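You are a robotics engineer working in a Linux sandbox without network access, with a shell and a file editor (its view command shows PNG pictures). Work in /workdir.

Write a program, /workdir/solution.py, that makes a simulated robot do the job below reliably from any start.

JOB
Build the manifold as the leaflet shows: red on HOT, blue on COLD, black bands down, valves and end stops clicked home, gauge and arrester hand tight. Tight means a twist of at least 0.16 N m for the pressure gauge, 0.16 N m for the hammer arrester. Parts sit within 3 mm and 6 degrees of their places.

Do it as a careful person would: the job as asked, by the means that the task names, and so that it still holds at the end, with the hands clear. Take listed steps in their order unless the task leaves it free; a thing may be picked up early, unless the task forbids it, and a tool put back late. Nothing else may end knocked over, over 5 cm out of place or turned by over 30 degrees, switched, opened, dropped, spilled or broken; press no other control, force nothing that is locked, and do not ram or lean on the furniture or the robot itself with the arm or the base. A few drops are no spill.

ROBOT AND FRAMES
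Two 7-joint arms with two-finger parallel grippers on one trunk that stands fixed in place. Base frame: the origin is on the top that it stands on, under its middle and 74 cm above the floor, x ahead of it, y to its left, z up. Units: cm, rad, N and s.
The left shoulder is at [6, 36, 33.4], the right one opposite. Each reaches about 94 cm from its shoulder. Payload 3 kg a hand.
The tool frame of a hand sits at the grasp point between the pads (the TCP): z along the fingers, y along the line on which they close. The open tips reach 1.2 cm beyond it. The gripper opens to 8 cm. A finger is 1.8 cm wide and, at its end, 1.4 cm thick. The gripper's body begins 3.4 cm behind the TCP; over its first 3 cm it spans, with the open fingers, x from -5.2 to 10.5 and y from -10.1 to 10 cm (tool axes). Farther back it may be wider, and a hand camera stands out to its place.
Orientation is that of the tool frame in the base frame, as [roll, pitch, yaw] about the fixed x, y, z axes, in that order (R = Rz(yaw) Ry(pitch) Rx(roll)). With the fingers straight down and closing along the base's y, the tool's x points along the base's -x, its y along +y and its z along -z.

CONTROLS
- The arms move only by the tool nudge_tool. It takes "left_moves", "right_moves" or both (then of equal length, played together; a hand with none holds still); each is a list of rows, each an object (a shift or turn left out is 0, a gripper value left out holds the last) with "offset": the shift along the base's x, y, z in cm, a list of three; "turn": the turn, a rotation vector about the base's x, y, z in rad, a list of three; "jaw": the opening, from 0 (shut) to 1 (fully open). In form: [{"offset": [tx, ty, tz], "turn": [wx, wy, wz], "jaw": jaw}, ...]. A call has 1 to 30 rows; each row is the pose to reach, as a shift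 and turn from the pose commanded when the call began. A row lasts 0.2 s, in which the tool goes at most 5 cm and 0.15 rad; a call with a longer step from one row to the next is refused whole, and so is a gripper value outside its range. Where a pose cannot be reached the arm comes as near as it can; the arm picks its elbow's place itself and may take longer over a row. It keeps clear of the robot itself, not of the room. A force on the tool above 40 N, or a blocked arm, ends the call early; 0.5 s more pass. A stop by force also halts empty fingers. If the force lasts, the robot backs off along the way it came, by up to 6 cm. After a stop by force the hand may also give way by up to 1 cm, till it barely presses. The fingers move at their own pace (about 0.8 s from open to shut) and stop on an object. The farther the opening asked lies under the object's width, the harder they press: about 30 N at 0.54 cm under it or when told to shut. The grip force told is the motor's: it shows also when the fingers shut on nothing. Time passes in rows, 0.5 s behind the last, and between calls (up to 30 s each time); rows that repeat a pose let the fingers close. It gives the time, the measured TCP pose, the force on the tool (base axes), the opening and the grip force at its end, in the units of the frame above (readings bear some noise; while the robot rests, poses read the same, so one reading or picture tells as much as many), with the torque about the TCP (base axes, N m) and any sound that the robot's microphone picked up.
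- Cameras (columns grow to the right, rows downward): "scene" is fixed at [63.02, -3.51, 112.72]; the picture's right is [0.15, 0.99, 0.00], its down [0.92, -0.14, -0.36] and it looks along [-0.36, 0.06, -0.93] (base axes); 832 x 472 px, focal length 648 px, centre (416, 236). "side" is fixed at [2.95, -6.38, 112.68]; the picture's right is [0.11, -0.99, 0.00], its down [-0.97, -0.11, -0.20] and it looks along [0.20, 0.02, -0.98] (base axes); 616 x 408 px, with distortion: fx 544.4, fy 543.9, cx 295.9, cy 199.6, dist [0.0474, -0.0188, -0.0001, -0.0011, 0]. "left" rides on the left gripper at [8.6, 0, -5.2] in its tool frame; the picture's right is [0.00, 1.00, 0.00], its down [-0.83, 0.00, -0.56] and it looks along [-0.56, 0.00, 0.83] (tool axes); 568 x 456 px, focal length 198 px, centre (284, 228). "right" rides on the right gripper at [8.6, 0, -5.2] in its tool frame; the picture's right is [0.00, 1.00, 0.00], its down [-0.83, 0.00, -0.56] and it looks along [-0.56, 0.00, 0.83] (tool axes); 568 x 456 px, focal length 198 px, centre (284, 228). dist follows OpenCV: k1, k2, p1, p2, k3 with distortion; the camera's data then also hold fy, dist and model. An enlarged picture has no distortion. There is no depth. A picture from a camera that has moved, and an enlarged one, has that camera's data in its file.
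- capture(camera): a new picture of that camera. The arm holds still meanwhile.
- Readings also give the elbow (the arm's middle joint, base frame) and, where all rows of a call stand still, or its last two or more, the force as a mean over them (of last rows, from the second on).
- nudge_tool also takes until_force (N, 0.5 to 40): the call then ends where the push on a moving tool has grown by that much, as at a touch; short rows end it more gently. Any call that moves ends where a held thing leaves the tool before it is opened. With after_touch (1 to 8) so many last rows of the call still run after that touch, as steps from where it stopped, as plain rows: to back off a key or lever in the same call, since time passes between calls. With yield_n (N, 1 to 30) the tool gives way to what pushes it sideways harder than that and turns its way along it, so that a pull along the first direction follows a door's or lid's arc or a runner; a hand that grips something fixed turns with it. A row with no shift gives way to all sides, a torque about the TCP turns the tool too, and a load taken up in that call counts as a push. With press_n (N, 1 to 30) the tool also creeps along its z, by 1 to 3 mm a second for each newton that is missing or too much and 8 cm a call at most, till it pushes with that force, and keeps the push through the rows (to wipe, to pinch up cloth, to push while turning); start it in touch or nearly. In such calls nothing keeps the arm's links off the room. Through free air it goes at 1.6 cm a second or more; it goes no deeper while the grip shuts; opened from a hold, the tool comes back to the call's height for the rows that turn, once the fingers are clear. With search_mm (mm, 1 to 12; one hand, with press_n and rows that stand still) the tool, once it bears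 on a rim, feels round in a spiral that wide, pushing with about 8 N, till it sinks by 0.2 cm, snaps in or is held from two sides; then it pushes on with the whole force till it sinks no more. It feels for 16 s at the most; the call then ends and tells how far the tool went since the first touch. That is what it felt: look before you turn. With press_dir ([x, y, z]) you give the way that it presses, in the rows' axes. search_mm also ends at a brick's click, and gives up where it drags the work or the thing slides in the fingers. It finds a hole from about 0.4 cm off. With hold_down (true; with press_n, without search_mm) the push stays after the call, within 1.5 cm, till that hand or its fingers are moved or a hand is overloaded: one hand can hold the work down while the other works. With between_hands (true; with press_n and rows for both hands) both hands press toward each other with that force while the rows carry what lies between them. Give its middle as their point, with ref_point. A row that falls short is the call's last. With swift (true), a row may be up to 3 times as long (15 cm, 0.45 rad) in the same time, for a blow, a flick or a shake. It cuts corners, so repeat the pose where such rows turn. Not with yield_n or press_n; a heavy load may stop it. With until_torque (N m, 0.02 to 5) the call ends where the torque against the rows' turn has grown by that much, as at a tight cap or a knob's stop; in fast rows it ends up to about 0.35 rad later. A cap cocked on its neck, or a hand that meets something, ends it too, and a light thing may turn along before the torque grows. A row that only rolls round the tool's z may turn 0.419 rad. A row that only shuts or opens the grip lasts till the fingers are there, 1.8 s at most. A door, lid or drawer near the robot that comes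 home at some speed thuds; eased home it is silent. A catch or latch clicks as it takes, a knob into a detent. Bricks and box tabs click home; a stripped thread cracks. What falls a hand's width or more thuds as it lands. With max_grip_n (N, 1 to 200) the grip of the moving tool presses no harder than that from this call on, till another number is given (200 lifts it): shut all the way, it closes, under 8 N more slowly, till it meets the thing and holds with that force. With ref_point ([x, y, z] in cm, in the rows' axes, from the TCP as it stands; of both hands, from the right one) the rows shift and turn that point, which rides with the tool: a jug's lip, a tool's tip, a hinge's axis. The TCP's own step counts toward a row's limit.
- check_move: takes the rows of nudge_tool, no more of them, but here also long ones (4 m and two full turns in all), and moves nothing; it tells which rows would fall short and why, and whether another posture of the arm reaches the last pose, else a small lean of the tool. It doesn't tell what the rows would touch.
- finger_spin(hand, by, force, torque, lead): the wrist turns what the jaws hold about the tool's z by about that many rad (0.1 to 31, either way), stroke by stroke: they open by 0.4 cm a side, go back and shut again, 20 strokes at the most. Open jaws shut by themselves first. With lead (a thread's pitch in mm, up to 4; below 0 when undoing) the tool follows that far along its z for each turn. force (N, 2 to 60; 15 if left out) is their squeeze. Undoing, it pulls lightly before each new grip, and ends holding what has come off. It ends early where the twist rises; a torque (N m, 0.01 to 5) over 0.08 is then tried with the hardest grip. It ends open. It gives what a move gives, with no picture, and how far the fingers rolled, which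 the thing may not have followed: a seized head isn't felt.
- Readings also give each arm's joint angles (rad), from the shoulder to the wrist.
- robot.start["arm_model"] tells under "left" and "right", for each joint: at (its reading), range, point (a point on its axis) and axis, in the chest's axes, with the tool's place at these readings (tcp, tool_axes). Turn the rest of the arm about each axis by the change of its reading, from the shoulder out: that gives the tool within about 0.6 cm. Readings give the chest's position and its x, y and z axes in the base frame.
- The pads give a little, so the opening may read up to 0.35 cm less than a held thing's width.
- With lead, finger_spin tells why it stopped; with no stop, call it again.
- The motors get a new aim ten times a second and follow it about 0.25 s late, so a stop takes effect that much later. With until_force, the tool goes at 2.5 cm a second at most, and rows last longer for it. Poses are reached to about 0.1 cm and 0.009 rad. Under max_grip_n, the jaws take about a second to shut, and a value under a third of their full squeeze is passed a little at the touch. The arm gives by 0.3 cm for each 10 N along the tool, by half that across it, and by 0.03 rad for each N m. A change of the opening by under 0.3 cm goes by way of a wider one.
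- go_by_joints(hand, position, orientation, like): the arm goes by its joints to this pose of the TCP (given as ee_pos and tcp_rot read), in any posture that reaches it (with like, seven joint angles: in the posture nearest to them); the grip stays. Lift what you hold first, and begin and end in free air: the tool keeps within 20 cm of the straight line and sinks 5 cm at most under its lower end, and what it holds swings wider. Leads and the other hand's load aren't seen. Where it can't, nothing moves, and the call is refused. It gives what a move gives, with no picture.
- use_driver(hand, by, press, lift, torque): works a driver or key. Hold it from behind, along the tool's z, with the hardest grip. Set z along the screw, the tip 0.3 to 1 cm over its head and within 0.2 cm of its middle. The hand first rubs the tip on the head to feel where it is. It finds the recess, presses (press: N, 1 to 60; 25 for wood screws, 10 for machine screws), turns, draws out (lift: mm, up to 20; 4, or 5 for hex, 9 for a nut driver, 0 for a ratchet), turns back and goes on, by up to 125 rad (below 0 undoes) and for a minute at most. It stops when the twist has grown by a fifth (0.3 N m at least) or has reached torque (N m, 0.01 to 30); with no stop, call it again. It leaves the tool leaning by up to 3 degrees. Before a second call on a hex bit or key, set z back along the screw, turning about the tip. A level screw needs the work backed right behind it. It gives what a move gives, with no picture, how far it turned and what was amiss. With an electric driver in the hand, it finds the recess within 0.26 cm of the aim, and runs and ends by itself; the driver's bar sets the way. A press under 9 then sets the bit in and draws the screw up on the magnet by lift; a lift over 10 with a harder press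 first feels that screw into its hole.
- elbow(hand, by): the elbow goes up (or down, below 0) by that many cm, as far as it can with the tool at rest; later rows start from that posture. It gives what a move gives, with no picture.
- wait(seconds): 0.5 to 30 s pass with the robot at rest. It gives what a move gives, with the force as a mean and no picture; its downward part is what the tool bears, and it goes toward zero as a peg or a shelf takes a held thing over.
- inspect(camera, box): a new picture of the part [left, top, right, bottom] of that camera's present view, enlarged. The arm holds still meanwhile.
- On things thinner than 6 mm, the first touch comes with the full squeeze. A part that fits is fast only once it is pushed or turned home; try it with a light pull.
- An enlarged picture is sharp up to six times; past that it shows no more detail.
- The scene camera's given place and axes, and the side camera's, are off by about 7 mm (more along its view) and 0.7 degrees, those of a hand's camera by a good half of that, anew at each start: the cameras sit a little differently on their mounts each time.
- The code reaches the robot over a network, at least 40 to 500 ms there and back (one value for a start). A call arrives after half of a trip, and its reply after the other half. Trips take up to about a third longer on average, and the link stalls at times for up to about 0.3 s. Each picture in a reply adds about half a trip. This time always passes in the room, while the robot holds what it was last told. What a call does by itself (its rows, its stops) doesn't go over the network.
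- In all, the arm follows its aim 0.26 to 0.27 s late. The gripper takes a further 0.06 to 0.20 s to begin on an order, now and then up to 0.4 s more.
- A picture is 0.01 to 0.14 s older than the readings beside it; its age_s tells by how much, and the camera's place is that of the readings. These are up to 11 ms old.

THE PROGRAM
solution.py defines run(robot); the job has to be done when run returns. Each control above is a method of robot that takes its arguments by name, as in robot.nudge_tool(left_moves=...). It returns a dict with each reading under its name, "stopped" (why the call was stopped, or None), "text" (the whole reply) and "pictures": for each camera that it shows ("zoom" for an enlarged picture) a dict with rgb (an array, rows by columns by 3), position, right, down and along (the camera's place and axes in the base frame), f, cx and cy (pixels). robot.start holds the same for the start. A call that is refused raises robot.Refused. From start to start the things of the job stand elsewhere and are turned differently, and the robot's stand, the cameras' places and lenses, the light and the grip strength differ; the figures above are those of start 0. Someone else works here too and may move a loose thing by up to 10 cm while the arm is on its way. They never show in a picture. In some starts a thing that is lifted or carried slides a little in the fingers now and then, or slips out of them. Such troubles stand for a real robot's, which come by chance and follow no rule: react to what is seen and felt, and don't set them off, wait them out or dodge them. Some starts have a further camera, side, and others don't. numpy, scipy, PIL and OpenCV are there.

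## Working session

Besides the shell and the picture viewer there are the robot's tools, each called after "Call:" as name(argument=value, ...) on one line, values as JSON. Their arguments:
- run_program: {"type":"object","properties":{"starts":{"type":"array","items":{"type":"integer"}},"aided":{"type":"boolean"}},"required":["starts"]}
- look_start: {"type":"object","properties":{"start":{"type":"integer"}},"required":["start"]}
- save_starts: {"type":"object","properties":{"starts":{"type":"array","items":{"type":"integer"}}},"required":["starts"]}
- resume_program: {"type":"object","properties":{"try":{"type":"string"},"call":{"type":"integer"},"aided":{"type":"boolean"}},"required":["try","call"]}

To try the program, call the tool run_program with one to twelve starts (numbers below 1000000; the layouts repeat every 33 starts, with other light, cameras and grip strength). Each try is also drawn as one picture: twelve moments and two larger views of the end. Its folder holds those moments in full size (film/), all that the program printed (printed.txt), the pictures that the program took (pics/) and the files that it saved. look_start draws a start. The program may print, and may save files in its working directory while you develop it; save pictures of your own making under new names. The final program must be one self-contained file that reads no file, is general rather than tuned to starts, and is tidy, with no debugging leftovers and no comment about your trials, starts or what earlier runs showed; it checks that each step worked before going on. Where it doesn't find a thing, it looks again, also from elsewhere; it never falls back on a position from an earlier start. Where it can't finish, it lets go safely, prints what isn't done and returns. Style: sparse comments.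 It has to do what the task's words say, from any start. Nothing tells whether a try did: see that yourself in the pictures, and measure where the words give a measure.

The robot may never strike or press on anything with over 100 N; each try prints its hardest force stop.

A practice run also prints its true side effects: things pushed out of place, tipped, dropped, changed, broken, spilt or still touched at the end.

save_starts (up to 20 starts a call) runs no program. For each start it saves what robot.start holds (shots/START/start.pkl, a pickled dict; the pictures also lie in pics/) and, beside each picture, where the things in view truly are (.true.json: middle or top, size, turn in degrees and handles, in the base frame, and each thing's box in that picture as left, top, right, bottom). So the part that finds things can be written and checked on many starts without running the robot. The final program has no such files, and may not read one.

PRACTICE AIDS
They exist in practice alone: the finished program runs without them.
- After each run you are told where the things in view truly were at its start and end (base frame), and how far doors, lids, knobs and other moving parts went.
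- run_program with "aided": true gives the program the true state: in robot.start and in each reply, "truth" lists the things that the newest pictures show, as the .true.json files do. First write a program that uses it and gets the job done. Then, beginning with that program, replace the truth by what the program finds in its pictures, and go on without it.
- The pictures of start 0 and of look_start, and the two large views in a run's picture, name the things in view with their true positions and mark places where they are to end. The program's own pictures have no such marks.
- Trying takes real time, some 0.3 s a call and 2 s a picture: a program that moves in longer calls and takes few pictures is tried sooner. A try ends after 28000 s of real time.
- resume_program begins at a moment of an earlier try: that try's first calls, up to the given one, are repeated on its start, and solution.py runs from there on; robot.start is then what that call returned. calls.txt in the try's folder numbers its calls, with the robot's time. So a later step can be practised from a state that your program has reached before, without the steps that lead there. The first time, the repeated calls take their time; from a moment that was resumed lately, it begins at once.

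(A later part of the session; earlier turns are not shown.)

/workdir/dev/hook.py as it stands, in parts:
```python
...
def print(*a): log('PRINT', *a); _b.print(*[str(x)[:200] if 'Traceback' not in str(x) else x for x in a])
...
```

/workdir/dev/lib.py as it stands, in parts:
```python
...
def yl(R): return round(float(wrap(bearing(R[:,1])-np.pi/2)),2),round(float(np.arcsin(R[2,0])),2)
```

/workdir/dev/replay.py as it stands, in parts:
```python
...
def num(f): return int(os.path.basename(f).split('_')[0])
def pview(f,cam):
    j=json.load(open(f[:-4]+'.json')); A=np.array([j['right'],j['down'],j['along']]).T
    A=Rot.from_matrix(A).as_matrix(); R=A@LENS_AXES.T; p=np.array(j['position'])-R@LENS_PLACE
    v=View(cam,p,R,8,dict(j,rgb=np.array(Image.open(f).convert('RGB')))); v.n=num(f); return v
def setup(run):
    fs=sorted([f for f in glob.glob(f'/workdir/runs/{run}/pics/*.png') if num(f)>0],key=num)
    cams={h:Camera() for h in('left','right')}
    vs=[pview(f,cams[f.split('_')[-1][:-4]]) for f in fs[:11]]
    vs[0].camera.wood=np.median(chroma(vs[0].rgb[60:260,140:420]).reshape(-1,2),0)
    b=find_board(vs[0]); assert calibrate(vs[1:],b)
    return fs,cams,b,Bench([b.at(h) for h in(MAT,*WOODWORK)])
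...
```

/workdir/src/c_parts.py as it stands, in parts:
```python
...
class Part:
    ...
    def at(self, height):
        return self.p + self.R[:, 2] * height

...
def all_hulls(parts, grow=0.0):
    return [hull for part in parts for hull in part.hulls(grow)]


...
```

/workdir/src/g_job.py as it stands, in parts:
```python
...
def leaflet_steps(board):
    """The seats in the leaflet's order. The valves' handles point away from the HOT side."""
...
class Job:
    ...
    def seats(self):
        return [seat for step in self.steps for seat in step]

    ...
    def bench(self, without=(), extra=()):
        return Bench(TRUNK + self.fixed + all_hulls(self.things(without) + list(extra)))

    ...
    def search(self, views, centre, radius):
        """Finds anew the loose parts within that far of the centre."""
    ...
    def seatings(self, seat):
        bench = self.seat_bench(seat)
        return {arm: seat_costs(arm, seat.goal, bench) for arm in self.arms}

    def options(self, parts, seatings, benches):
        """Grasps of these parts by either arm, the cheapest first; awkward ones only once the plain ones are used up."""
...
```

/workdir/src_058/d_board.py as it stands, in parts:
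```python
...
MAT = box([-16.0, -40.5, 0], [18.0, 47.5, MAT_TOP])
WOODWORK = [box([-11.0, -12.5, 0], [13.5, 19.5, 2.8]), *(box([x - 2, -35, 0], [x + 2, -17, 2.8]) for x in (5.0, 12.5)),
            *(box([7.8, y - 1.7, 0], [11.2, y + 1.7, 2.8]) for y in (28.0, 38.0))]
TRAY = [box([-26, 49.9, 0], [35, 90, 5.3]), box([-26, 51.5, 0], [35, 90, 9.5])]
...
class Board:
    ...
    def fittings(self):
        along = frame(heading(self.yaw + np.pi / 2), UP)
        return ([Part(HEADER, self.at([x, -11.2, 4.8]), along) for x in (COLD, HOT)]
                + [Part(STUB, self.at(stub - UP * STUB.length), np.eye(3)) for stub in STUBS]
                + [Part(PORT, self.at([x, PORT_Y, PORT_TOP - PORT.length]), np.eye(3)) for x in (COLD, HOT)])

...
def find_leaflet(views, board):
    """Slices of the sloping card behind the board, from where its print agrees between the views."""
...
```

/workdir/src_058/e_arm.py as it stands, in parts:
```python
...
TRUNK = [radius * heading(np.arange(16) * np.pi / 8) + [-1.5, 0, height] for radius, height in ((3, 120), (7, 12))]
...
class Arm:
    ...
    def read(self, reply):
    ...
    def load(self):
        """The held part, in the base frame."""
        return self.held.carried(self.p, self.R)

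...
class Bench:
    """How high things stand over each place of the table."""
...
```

View /workdir/runs/058_start1028/film.png

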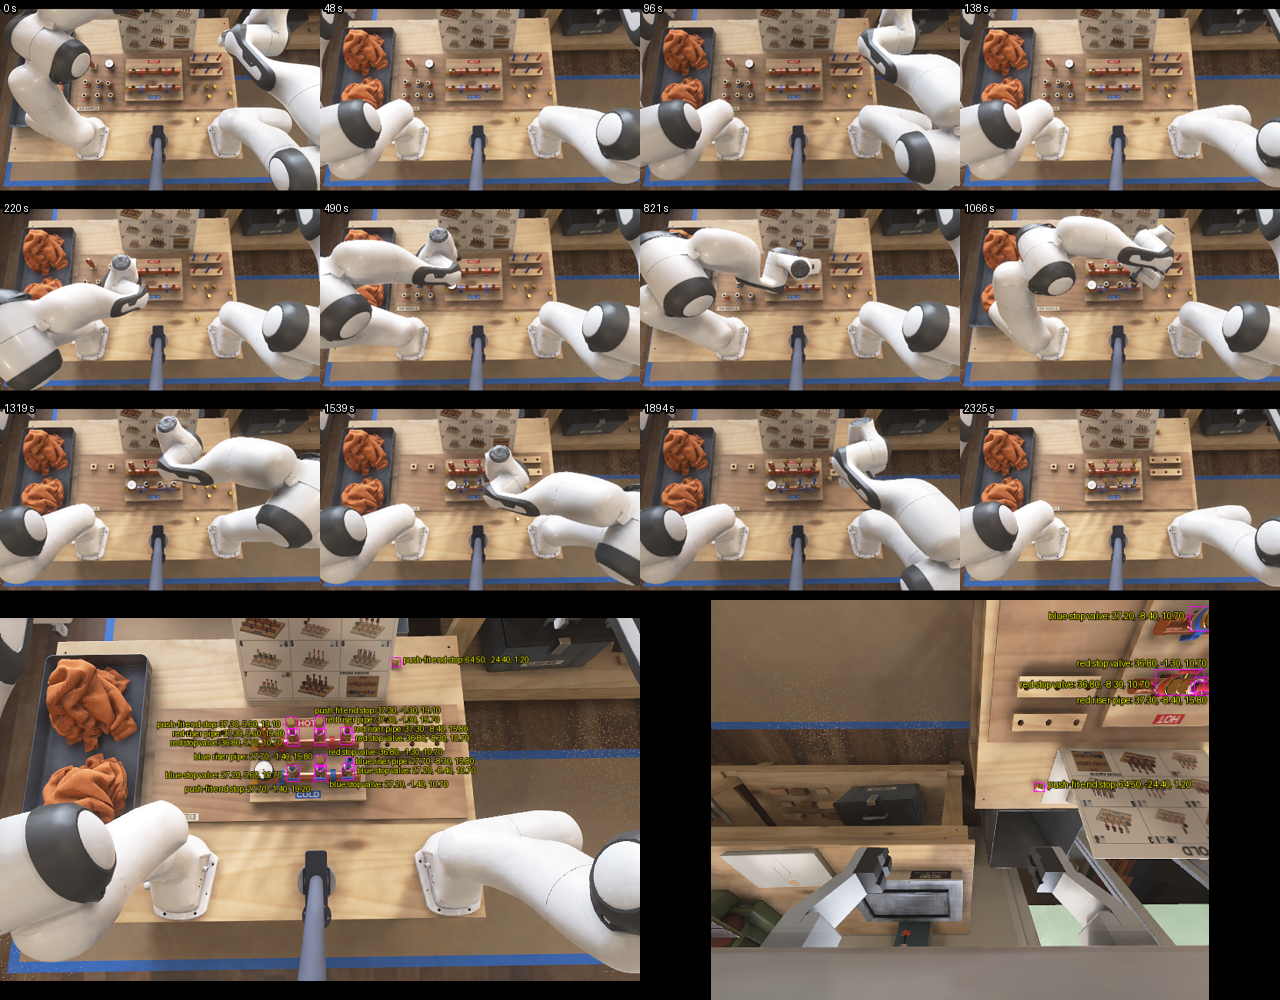

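View /tmp/lost.png

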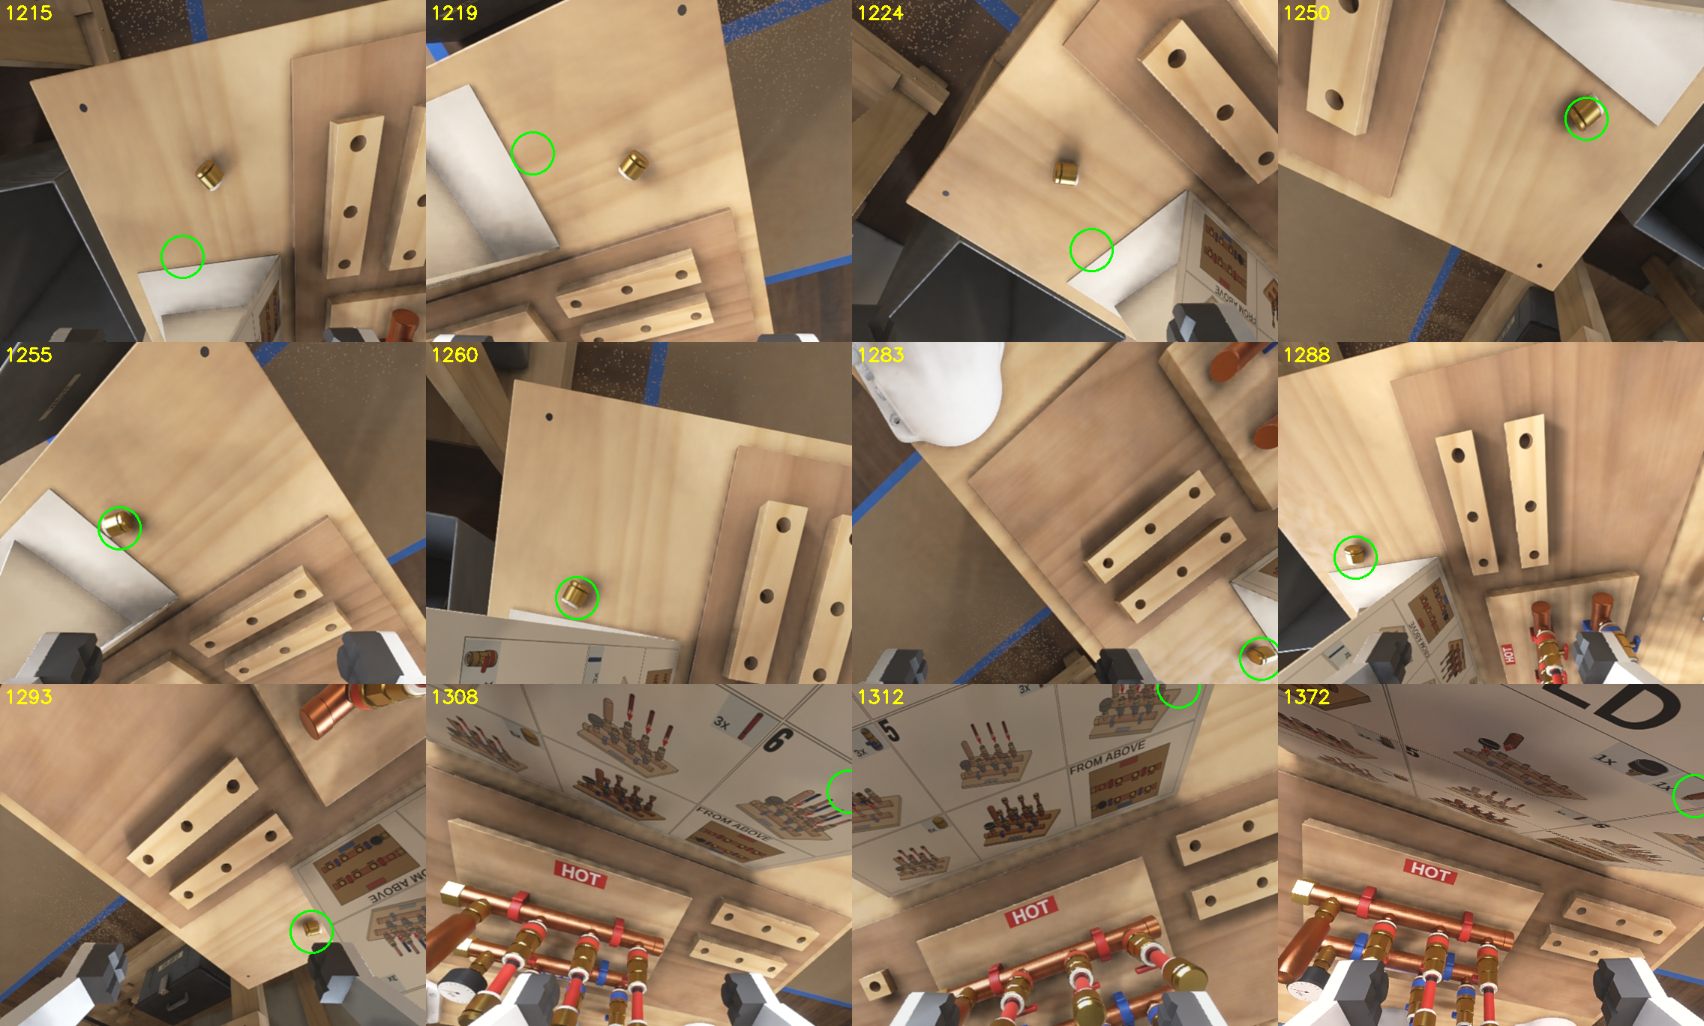

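```bash
cd /workdir && sed -n 724,750p solution.py; sed -n 892,1043p solution.py; sed -n 1133,1274p solution.py; cat dev/dry.py
```

```text
def find_leaflet(views, board):
    """Slices of the sloping card behind the board, from where its print agrees between the views."""
    prints = [(view, cv2.GaussianBlur(view.rgb[..., 1], (0, 0), view.f / 130)) for view in views]
    y, z = np.meshgrid(np.arange(-30, 40, 0.5), np.arange(3, 16, 0.5), indexing="ij")

    def agreement(foot, slope, part=np.s_[:]):
        points = np.float32(board.at(np.stack([foot + slope * z[part], y[part], z[part]], -1)))
        details, seen = [], np.array([view.sees(points) for view, _ in prints])
        for view, grey in prints:
            detail = np.log(sample(grey, view.project(points)) + 12)
            detail -= cv2.blur(detail, (5, 5))
            details.append(detail / np.sqrt(cv2.blur(detail ** 2, (5, 5)) + 1e-4))
        details, count = np.array(details) * seen, seen.sum(0)
        return ((details.sum(0) ** 2 - (details ** 2).sum(0)) / (count * (count - 1) + 1)).mean(1)

    middles, slopes = np.meshgrid(np.arange(20, 34, 0.5), np.arange(0.2, 0.9, 0.1))
    foot, slope = max(zip((middles - 9 * slopes).ravel(), slopes.ravel()), key=lambda c: agreement(*c, np.s_[45:90]).mean())
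    profile = ndi.gaussian_filter1d(agreement(foot, slope), 2)
    if profile.max() < 0.25:
        return []
    card = y[profile > 0.25 * profile.max(), 0]
    middle, half = (card.min() + card.max()) / 2, max(np.ptp(card) / 2 + 0.5, 22.6)
    return [board.at(box([foot + slope * (top - 1) - 0.3, middle - half, 0], [foot + 30, middle + half, top])) for top in range(1, 26)]


# ---------------------------------------------------------------- the arms

    def wrist(self, p, R):
        """Where the wrist joint lies, and the way from it to the hand's axis."""
        along = R[..., 2]
        out = unit((p - 20.7 * along - self.shoulder) * [1, 1, 0])
        out = unit(out - (out * along).sum(-1, keepdims=True) * along)
        return p - 20.7 * along - 8.8 * out, out

    def posture(self, p, R):
        """The wrist's distance from the shoulder, the hand's roll from the middle of its range, and the arm's bearing."""
        centre, out = self.wrist(p, R)
        roll = np.arctan2(-(out * R[..., 1]).sum(-1), -(out * R[..., 0]).sum(-1))
        return np.linalg.norm(centre - self.shoulder, axis=-1), wrap(roll + self.side * np.pi / 4), bearing(centre - self.shoulder)

    def wrist_room(self, bench, p, R):
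        centre, out = self.wrist(p, R)
        return bench.room(WRIST, centre, frame(R[:, :, 2], out), wide=True)

    def margin(self, points, p, R):
        """For each tool pose, how far points that ride with the tool stay from the zones kept free round the arms' feet."""
        offset = p - np.where(p[:, 1:2] * self.side > 0, self.shoulder, self.neighbour) * [1, 0.983, 0]
        margins, near = np.full(len(p), 9.0), np.linalg.norm(offset[:, :2], axis=1) < 28
        x, y, z = np.moveaxis(ride(points, offset[near], R[near]), -1, 0)
        margins[near] = (np.hypot(x, y) - np.interp(z, *FOOT)).min(1)
        return margins

    def strain(self, p, R):
        """Zero in an easy posture, infinite out of reach."""
        distance, roll, towards = self.posture(p, R)
        centre, out = self.wrist(p, R)
        dip = (np.arccos(np.minimum((distance ** 2 + 475) / (78.6 * distance), 1)) + 0.21
               - np.arcsin((centre[..., 2] - self.shoulder[2]) / distance))
        bend = np.cos(dip) * (heading(towards) * out).sum(-1) - np.sin(dip) * out[..., 2]
        nearest = np.minimum(distance, np.linalg.norm(centre - STANDOFF * R[..., 2] - self.shoulder, axis=-1) + 0.5)
        apart = np.minimum(*(np.linalg.norm((p - back * R[..., 2] - self.neighbour)[..., :2], axis=-1) for back in (20.7, 20.7 + STANDOFF)))
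        limits = [(np.abs(roll), 2.1, 2.7), (-nearest, -25.5, -22), (distance, 62, 71), (-self.side * p[..., 1], 0, 24), (-bend, 0.1, 0.5),
                  (-apart, -29, -21.5)]
        return 0.1 * np.abs(roll) + sum(np.where(value < most, 2 * ramp(value, easy, most), np.inf) for value, easy, most in limits)

    def outside(self, p, R, radius, start=None):
        """The point, pushed away from the arm's own foot till it is that far off and the elbow does not shut on the way there."""
        steps = p + np.outer(np.arange(0, 30, 0.5), unit((p - self.shoulder) * [1, 1, 0]))
        shares = np.linspace(0.25, 1, 4)[:, None]
        passed = steps[None] if start is None else start + shares[..., None] * (steps - start)
        easy = (self.posture(passed, R)[0] > 21.5 + 0.8 * shares).all(0)
        return steps[np.argmax(easy & (np.linalg.norm((steps - self.shoulder)[:, :2], axis=1) >= radius))]

    def routes(self, p, R, bench):
        """Legs up, across as low as is safe, and down, ever farther round the arm's own foot; the wrist rolls the way that it can."""
        ends = (self.p, self.R), (p, R)
        (_, roll0, bearing0), (_, roll1, bearing1) = (self.posture(*end) for end in ends)
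        yaw, expected = bearing(self.R[:, 1]) - np.pi / 2, roll1 - roll0 + wrap(bearing1 - bearing0)
        half_turn = (expected + wrap(bearing(R[:, 1]) - bearing(self.R[:, 1]) - expected)) / 2
        halfway = tool(yaw + half_turn, np.arcsin((self.R[2, 0] + R[2, 0]) / 2))
        points = np.concatenate([hand_points(self.width), *self.held.hulls()]) if self.held else hand_points(0.0, 4.0, 8.0)

        def rooms(passed, wide=False):
            return bench.room(points, *passed, wide), self.wrist_room(bench, *passed)

        def clear_above(low, high):
            return all(room.min() > min(room[0], 0) - 0.05 for room in rooms(along([low, high])))

        def clear_across(passed):
            load = bench.room(np.concatenate(self.held.hulls()), *passed, wide=True).min() if self.held else np.inf
            return min(np.min(rooms(passed, True)), load - SLIDE) > 1.5 and self.margin(points, *passed).min() > 0.3 and not self.bumped(*passed)

        for berth in BERTHS:
            for height in np.arange(8.0, 44.0, 2.0):
                up, over = ((self.outside(np.r_[q[:2], max(q[2], height)], Q, berth, q), Q) for q, Q in ends)
                nearest = min(np.linalg.norm((q - self.shoulder)[:2]) for q, _ in (up, over))
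                middle = self.outside((up[0] + over[0]) / 2, halfway, min(nearest + 8, 30))
                legs = [up, (middle, halfway), over]
                if clear_across(along(legs)) and clear_above(ends[0], up) and clear_above(ends[1], over):
                    break
            if abs(half_turn) < 0.7 and np.linalg.norm(middle - (up[0] + over[0]) / 2) < 1:
                del legs[1]
            lands = clear_above(ends[1], over) and not self.bumped(*along([over, ends[1]]))
            if lands and (berth == BERTHS[0] or clear_above(ends[0], up)):
                yield berth, legs + [(p, R)]
            if nearest > BERTHS[-1]:
                return

    def bumped(self, p, R):
        """Whether any of these poses is like one at which the arm has met something."""
        return any(((np.linalg.norm(p - q, axis=1) < 2) & (np.linalg.norm(R - Q, axis=(1, 2)) < 0.4)).any() for q, Q in self.bumps)

    def follow(self, legs, opening=None):
        start = self.p
        for p, R in legs:
            last = p is legs[-1][0]
            if last or np.linalg.norm(p - self.p) > 0.6 or np.linalg.norm(rotvec(R @ self.R.T)) > 0.03:
                if not self.move(p, R, rest=2 * last, opening=opening if last else None):
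                    self.bumps.append((self.p, self.R))
                    raise Setback(f"the {self.name} arm was stopped on its way: {self.stopped}", self.p)
        if np.linalg.norm(p - self.p) > 1.0 or np.linalg.norm(rotvec(R @ self.R.T)) > 0.08:
            if self.contortion > 1.0 and np.linalg.norm(self.p - start) < 0.5:
                self.unwind(self.outside(np.r_[start[:2], max(start[2], 32)], self.R, 32))
            raise Setback(f"the {self.name} arm fell short")


def along(poses):
    """Places and axes on the straight legs between the poses."""
    passed = [(a + t * (b - a), turn(t * rotvec(B @ A.T)) @ A) for (a, A), (b, B) in zip(poses, poses[1:]) for t in np.linspace(0, 1, 20)]
    return [np.array(column) for column in zip(*passed)]


@cache
def hand_skin():
    """Points over the gripper with its fingers shut, and the side on which each moves as they open."""
    rows = []
    for k, corners in enumerate(hand_boxes(0.0)):
        low, high = corners.min(0), corners.max(0)
        step = 0.7 if k < 4 else 1.5 if k < 8 else 2.5
        grid = np.array(every(*(np.linspace(a, b, int((b - a) / step) + 2) for a, b in zip(low, high)))).T
        grid = grid[(np.isclose(grid, low) | np.isclose(grid, high)).any(1)]
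        rows.append(np.c_[grid, np.full(len(grid), np.sign(high[1] + low[1]) * (k < 4))])
    return np.concatenate(rows)


def hand_points(*widths):
    skin = hand_skin()
    return np.concatenate([skin[skin[:, 3] == 0, :3]] + [(skin[:, :3] + np.outer(skin[:, 3], [0, w / 2, 0]))[skin[:, 3] != 0] for w in widths])


def ride(points, p, R):
    return np.float32(points) @ np.float32(R).transpose(0, 2, 1) + np.float32(p)[:, None]


class Bench:
    """How high things stand over each place of the table."""
    LOW, CELL, SIZE = np.array([-20, -76]), 0.25, (480, 608)

    def __init__(self, hulls):
        self.bare = np.zeros(self.SIZE, np.float32)
        for hull in sorted(hulls, key=lambda hull: hull[:, 2].max()):
            corners = np.rint(((hull[:, :2] - self.LOW) / self.CELL - 0.5) * 8)[:, ::-1]
            cv2.fillConvexPoly(self.bare, cv2.convexHull(corners.astype(np.int32)), float(hull[:, 2].max()), shift=3)
        self.tight, self.wide = self.grown(0.3), self.grown(1.3)

    def grown(self, margin):
        return cv2.dilate(self.bare, np.uint8(ring(0, margin + 0.06, self.CELL) > 0))

    def height(self, image, points):
        cells = ((points[..., :2] - np.float32(self.LOW)) / self.CELL).astype(int)
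        return image[cells[..., 0].clip(0, image.shape[0] - 1), cells[..., 1].clip(0, image.shape[1] - 1)]

    def room(self, points, p, R, wide=False):
        """For each tool pose, the least gap under points that ride with the tool."""
        world = ride(points, p, R)
        return (world[..., 2] - self.height(self.wide if wide else self.tight, world)).min(1)


# ---------------------------------------------------------------- choosing grasps
def seat_costs(arm, goal, bench):
    """What it costs to put a part in its place, by the tool's lean and its yaw from the goal's x axis."""
    lean, yaw = every(LEANS, YAWS)
    grip, R = GRIPS[goal.shape], tool(yaw + bearing(goal.R[:, 0]), lean)
    cost = sweep_costs(arm, bench, np.tile(goal.at(grip.height), (len(R), 1)), R, [grip.width + SPARE])
    cost += np.where(lean > 0, 2, 5) * np.abs(lean) + 4 * (goal.shape in THREADED) * (lean != 0)
    return with_leeway(cost.reshape(len(LEANS), -1), goal.shape)


def with_leeway(cost, shape):
    """The cost by yaw, with room to either side, and for a thread room to turn it clockwise."""
    return np.max([np.roll(cost, k, -1) for k in range(-1, 7 if shape in THREADED else 2)], 0)


def pad_contact(stretch, foot, axis):
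    """How much of this stretch of a part lies between the pads, from its foot and axis in the tool's frame."""
    ends = (np.array([[-0.8, -0.7], [0.8, 1.1]]) - foot[..., None, ::2]) / (axis[..., None, ::2] + 1e-9)
    return np.minimum(ends.max(-2).min(-1), stretch[1]) - np.maximum(ends.min(-2).max(-1), stretch[0])


def hand_choices(arm, part, plain):
    """Yaws and leans of the tool, shifts of the part from the middle of the pads, and heights on it that are worth a try."""
    axis, out = part.R[:, 2], (part.p - arm.shoulder) * [1, 1, 0]
    height = GRIPS[part.shape].height
    if abs(axis[2]) < 0.9:
        leans, height = np.arange(-12, 22) / 20, height + 0.3 * (part.shape is STOP)
        if plain:
            shifts, height = ([0.7, 1.0], [height, height + 1.4]) if part.shape is RISER else ([0, 0.35], height)
            return every(bearing(axis) + [0, np.pi], leans, [0, -0.3, -0.6], 0, shifts, height)
        heights = height - np.array([0, -1.4, 1.5, 3, 4] if part.shape in (RISER, ARRESTER) else [0, 4.4] if part.shape is VALVE else 0)
        return every(bearing(axis) + np.add.outer([0, np.pi], [0, -0.2, 0.2]), leans, np.arange(-3, 3) / 4, [0, -0.6, 0.6, -1.2, 1.2, -2.2, 2.2],
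                     [0, 0.35, 0.7, 1.0], heights)
    if axis[2] < 0:
        height = 3.9 if part.shape is GAUGE else 0.8
    if plain:
        return every(YAWS, LEANS[4:], 0, 0, [0, 0.35], height)
    if np.linalg.norm(out) < 14:
        return every(bearing(out) + np.arange(-7, 8) / 8, np.arange(17, 27) / 25, np.arange(-5, 4) / 6,
                     [0, -1.2, 1.2, -2, 2, -2.5, 2.5], np.arange(9) / 6, height)
    return every(YAWS, LEANS[4:], [0, -0.5, 0.5], [0, -1.2, 1.2, -2.2, 2.2], [0, 0.35, 0.7], height)


def grasps(arm, part, bench, seating, plain=True):
    """The arm's grasps of a part, roughly the cheapest first."""
    grip, axis = GRIPS[part.shape], part.R[:, 2]
    if not np.isfinite(arm.strain(part.p + UP * 10, tool(YAWS[::6]))).any() and arm.side * part.p[1] < 0:
        return
    yaw, lean, x, y, z, height = hand_choices(arm, part, plain)
    R, centre = tool(yaw, lean), np.stack([x, y, z], -1)
    held_axis = axis @ R
    lowest = grip.shoulder + 1.2 * np.abs(held_axis[:, 2]) + 0.9 * np.abs(held_axis[:, 0])
    height = np.where((axis[2] > -0.9) & (height > grip.shoulder), np.maximum(height, lowest), height)[:, None]
    p = part.p + axis * height - np.einsum("nij,nj->ni", R, centre)
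    opening = np.minimum(grip.width + SPARE + 2 * np.abs(y), 8)
    proper, contact = (pad_contact(stretch, centre - held_axis * height, held_axis)
                       for stretch in (grip.stretch, (0.25, grip.stretch[1]) if part.shape is VALVE else grip.stretch))
    low, high, r = part.shape.stack[:, :3].T
    rear = (z[:, None] + held_axis[:, 2:] * (np.r_[low, high] - height) - np.sqrt(1.0001 - held_axis[:, 2:] ** 2) * np.r_[r, r]).min(1)

    upright = upright_lean(held_axis * [1, 0, 1])
    row = np.rint((upright + 0.045 * np.sign(upright) - LEANS[0]) / 0.15).astype(int)
    handle = bearing(np.einsum("nij,nj->ni", tool(0 * yaw, upright), part.R[:, 0] @ R))
    padded = np.pad(seating, ((1, 1), (0, 0)), constant_values=np.inf)
    row, column = (row + 1).clip(0, len(padded) - 1), np.rint(-handle / YAWS[1]).astype(int) % len(YAWS)
    seat_cost = padded[row, column] if part.shape is VALVE else padded.min(1)[row]

    standing = upright - np.clip(upright, -grip.tilt, grip.tilt)
    corners = np.array([[0.9, 1.2], [-0.9, 1.2], [10.8, -3.4], [-5.3, -4.45]])
    depth = (np.cos(standing)[:, None] * corners[:, 1] - np.sin(standing)[:, None] * corners[:, 0]).max(1)
    stands = (np.abs(standing) < 1.0) & ((p - part.p) @ axis > depth + 0.2)
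    direct, lies = np.isfinite(seat_cost) & (proper > FIRM + 0.25), (-2.3 < upright) & (upright < 2.75)
    kind = np.select([direct, stands, lies], [DIRECT, STAND_UP, LAY_DOWN], SHIFT)
    cost = np.where(kind == DIRECT, seat_cost, 8 * kind + 2 * np.abs(standing)) + np.abs(lean)
    cost += 3 * np.abs(y) + np.abs(x) + 1.5 * z + 4 * ramp(-contact, -1.4, -0.3) + 15 * np.abs(held_axis[:, 1])

    order = np.flatnonzero((contact > 0.35) & (rear > -3.2) & (opening - 2 * np.abs(y) > grip.width + 0.7) & np.isfinite(arm.strain(p, R)))
    corners = np.concatenate(hand_boxes(grip.width))
    order = order[bench.room(corners, p[order], R[order]) > 0.12]
    least = cost[order] + arm.strain(p[order], R[order]) + margin_costs(arm.margin(corners, p[order], R[order]))
    order, least, ready = order[np.argsort(least)][:np.isfinite(least).sum()], np.r_[np.sort(least), np.full(300, np.inf)], []
    for start in range(0, len(order), 300):
        batch = order[start:start + 300]
        for wide in np.unique(opening[batch]):
            some = batch[opening[batch] == wide]
            cost[some] += sweep_costs(arm, bench, p[some], R[some], np.arange(wide, grip.width - 0.1, -SPARE))
        ready = sorted([*ready, *batch[np.isfinite(cost[batch])]], key=lambda k: -cost[k])
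        while ready and cost[ready[-1]] < least[start + 300] + 1.5:
            k = ready.pop()
            yield Grasp(cost[k], arm, part, p[k], R[k], opening[k])


def end_grasps(arm, part, bench):
    """Grasps of a lying part by its two ends, to move one that no finger fits beside."""
    length = part.shape.length
    if abs(part.R[2, 2]) > 0.4 or length + SPARE > 8:
        return
    side, skew, lean, x, z = every([-np.pi / 2, np.pi / 2], [0, -0.15, 0.15], LEANS, np.arange(-3, 4) * 0.3, np.arange(6) * 0.3)
    R = tool(bearing(part.R[:, 2]) + side + skew, lean)
    p = part.middle - x[:, None] * R[:, :, 0] - z[:, None] * R[:, :, 2]
    cost = 8 * SHIFT + np.abs(lean) + 3 * np.hypot(x, z) + 15 * np.abs(skew) + sweep_costs(arm, bench, p, R, [length, length + SPARE])
    for k in np.argsort(cost)[:np.isfinite(cost).sum()]:
        yield Grasp(cost[k], arm, part, p[k], R[k], length + SPARE)


def resting_places(arm, bench, board, away_from):
    """Tool poses that set the held part down in the open, upright if it can be, and how the part then rests."""
    held, grip = arm.held, GRIPS[arm.held.shape]
    openness = sum(ndi.distance_transform_edt(np.isclose(bench.bare, level), bench.CELL) for level in (0, MAT_TOP))
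    to_things = ndi.distance_transform_edt(bench.bare < 2, bench.CELL)
    spots = board.at(plane(TABLE[0] + [4, 8, 0], TABLE[-1] - 3, 2.0, 0.0).reshape(-1, 3))
    apart = np.min([np.linalg.norm((spots - point)[:, :2], axis=1) for point in [arm.shoulder] + [part.middle for part in away_from]], 0)
    spots = spots[(apart > 17) & (bench.height(openness, spots) > held.shape.radius + 0.8)]
    spots[:, 2] = bench.height(bench.bare, spots)
    standing = upright_lean(held.R[:, 2])
    for share in (0, 0.5, 1):
        goal, anchor, lying = np.copysign(share * np.pi, standing), share * held.shape.length, share == 0.5
        slack = max(grip.tilt, 0.3 * lying)
        leans = np.unique([standing - goal - np.clip(standing - goal, -s, s) for s in np.linspace(0, slack, 4)])
        leans = leans[(-1.1 < leans) & (leans < 1.4)]
        if not len(leans):
            continue
        k, yaw, lean = every(np.arange(len(spots)), YAWS[::3], leans)
        R, octant = tool(yaw, lean) @ squared(held).R @ held.R.T, yaw // (np.pi / 4)
        p = spots[k] - R @ held.at(anchor)
        p[:, 2] = spots[k, 2] - (R[:len(leans), 2] @ np.concatenate(held.hulls()).T).min(1)[np.arange(len(k)) % len(leans)]
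        covered = spots[k] + np.linspace(-0.5, 0.5, 5)[:, None, None] * (R @ held.R[:, 2]) * held.shape.length * lying
        edge = bench.height(openness, covered).min(0)
        cost = ((3 if lying else 6) * np.abs(standing - goal - lean) + 0.02 * np.linalg.norm(p - arm.p, axis=1) - spots[k, 2]
                - 0.3 * np.minimum(bench.height(to_things, spots[k]), 10) - 0.3 * np.minimum(edge, 5))
        order = np.flatnonzero((edge > held.shape.radius + 0.8) & np.isfinite(arm.strain(p, R)))
        order = order[bench.room(np.concatenate(hand_boxes(breadth(held))), p[order], R[order]) > 0.12]
        order = order[np.argsort(cost[order] + arm.strain(p[order], R[order]))]
        order = order[np.sort(np.unique(8 * k[order] + octant[order], return_index=True)[1])]
        for batch in np.array_split(order, max(len(order) // 50, 25)):
            cost[batch] += sweep_costs(arm, bench, p[batch], R[batch], [breadth(held), breadth(held) + SPARE])
            batch = batch[np.argsort(cost[batch])]
            for n in batch[np.sort(np.unique(octant[batch], return_index=True)[1])]:
                if np.isfinite(cost[n]):
                    part = held.carried(p[n], R[n])
                    axis = unit(heading(bearing(part.R[:, 2])) - UP * grip.sag if lying else part.R[:, 2] * UP)
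                    foot = spots[k[n]] + UP * held.shape.radius * lying - axis * anchor
                    yield p[n], R[n], replace(part, p=foot, R=swing(part.R[:, 2], axis) @ part.R)
exec(open('/workdir/dev/rv.py').read())
class Dry:
    Refused=ValueError
    def __init__(s):
        s.start=dict(FakeRobot.start); s.st=dict(s.start); s.n=0; s.grip=0
    def nudge_tool(s,**k):
        h='left' if 'left_moves' in k else 'right'; r=k[h+'_moves'][-1]; st=s.st=dict(s.st); s.n+=1
        st[h+'_ee_pos']=np.add(st[h+'_ee_pos'],r['offset']); st[h+'_contact_force']=[0,0,0]; st[h+'_joint angles']=[0]*7
        st[h+'_tcp_rot']=(Rot.from_rotvec(r['turn'])*Rot.from_euler('xyz',st[h+'_tcp_rot'])).as_euler('xyz')
        if 'jaw' in r: st[h+'_width']=r['jaw']*8 or s.grip
        return st
    def check_move(s,**k): return {}
    def finger_spin(s,**k): return dict(s.st,stopped='twist')
Arm.look=lambda *a:None
def _f(v): return ','.join('%.1f'%x for x in np.ravel(v))
def settle(q):
    if q.shape is not VALVE or q.standing: return q
    ax=unit(q.R[:,2]*[1,1,0]-UP*.12); side=np.cross(UP,ax); side*=np.sign(side@q.R[:,0]+1e-6)
    return replace(q,p=q.middle+UP*.08-ax*3,R=frame(ax,unit(side)+UP*.1))
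class DJ(Job):
    def find_jig(s): return []
    def survey(s,views=()): pass
    def confirm(s,p,v): return p
    def search_near(s,pl): s.loose[-1]=settle(s.loose[-1])
    def check_hold(s): return True
    def track(s,*a): pass
    def inspect(s,seats): pass
    def tighten(s,f): return True
    def take_hold(s,g,*a):
        s.robot.grip=breadth(g.part.within(g.p,g.R)); p=g.part
        if g.cost>6 or s.loud: print('   %s(%s%s) %s %.1f'%(p.shape.name[:3],_f(p.middle),'' if p.upright else ' ax '+_f(p.R[:,2]),g.arm.name[0],g.cost),yl(g.R),_f(p.within(g.p,g.R).at(GRIPS[p.shape].height)),'mg %.2f'%g.arm.margin(hand_points(g.opening),g.p[None],g.R[None])[0],end='')
        s.loud=s.shown=g.cost>6 or s.loud; s.loud=False
        Job.take_hold(s,g)
    def set_down(s,seat,*a):
        Job.set_down(s,seat,*a); p=s.loose[-1]; print(' -> put',_f(p.middle),'' if p.upright else _f(p.R[:,2]),yl(s.arm.R)); s.loud=True
    def catch(s,seat): return True
    def insert(s,seat):
        r=Job.insert(s,seat)
        if r and s.shown: print(' -> in',seat.name,yl(s.arm.R))
        return r
def setup(name):
    if name.isdigit():
        c=pickle.load(open(f'/workdir/dev/cal{name}.pkl','rb')); b=Board(c['board'][0]*[1,1,0],0); ps=[grounded(p) for p in parts_of(int(name))]
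        fixed=[b.at(MAT)]+[b.at(w) for w in WOODWORK+TRAY]+all_hulls(b.fittings())+find_leaflet(load(int(name))[2],b)
    else:
        d=pickle.load(open(glob.glob(f'/workdir/runs/{name}/views.pkl')[0],'rb')); b=Board(*d['board']); fixed=d['fixed']; ps=[mkpart(t) for t in d.get('first',d['loose'])]
    j=DJ(Dry()); j.board,j.steps,j.fixed,j.loose,j.loud=b,leaflet_steps(b),fixed,[p for p in ps if p.middle[1]>-44],False
    j.ground=Bench([b.at(h) for h in(MAT,*WOODWORK)])
    return j
if sys.argv[0].endswith('dry.py'):
  for name in sys.argv[1:]:
    j=setup(name); t=time.time()
    try: j.build(); r='ok'
    except (Stuck,Setback) as e: r='STUCK %s; left %s'%(e,[_f(p.middle) for p in j.loose][:3])
    print(name,r,'%d calls %.0f s'%(j.robot.n,time.time()-t),flush=True)
```

```bash
cd /workdir && ls runs/058_start1028/pics | grep png | sort -n | tail -75 | sed 's/_zoom.png//' | tr '\n' ' '; cat > dev/t_1028.py <<'E'
exec(open('/workdir/dev/replay.py').read())
fs,cams,b,g=setup('058_start1028')
j=Job(FakeRobot); j.board,j.steps=b,leaflet_steps(b)
for a in j.arms: a.camera=cams[a.name]
def hand(f):
    h=f.split('_')[-1][:-4]
    return h if h!='zoom' else 'right' if json.load(open(f[:-4]+'.json'))['position'][1]<8 else 'left'
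vs=[pview(f,cams[hand(f)]) for f in fs[:23]]
furniture=find_leaflet(vs,b); print([(h.min(0),h.max(0)) for h in furniture][:3],len(furniture),np.concatenate(furniture).min(0),np.concatenate(furniture).max(0))
furniture+=[b.at(h) for h in TRAY]; wood=[b.at(h) for h in (MAT,*WOODWORK)]
j.fixed=furniture+wood+all_hulls(b.fittings()); j.ground,j.barred=Bench(wood),Bench(furniture+TRUNK)
for s in j.seats[:-1]: s.part,s.fast=s.goal,True
j.search([pview(f,cams['right']) for f in fs if num(f) in(1250,1255,1260)],np.array([60,-32,2.]),14)
print([(p.middle,p.R[:,2],p.match) for p in j.loose])
pickle.dump((b.p,b.yaw,j.fixed,[(p.p,p.R) for p in j.loose]),open('/tmp/1028.pkl','wb'))
j.arm=j.arms[1]; seat=j.seats[-1]
for gr in islice(j.options(j.loose,j.seatings(seat),{p:j.bench([p]) for p in j.loose}),10): print(gr.arm.name,gr.cost,gr.p,yl(gr.R))
E
python3 dev/t_1028.py
```

```text
994 1000 1010 1034 1039 1052 1057 1062 1066 1071 1076 1082 1086 1095 1125 1129 1138 1162 1166 1176 1195 1199 1215 1219 1224 1231 1237 1250 1255 1260 1265 1269 1273 1278 1283 1288 1293 1298 1303 1308 1312 1321 1325 1329 1334 1338 1343 1347 1352 1357 1361 1366 1372 1376 1384 1389 1393 1397 1402 1408 1413 1417 1422 1427 1431 1436 1440 1444 1449 1454 1459 1466 1470 1474 1479 [(array([ 51.838, -23.064,   0.   ]), array([82.192, 22.172,  1.   ])), (array([ 52.438, -23.064,   0.   ]), array([82.192, 22.172,  2.   ])), (array([ 53.038, -23.064,   0.   ]), array([82.192, 22.171,  3.   ]))] 25 [ 51.838 -23.064   0.   ] [82.192 22.172 25.   ]
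[(array([ 64.576, -24.261,   1.07 ]), array([-0.365, -0.931, -0.025]), np.float64(0.8289473684210527))]
```

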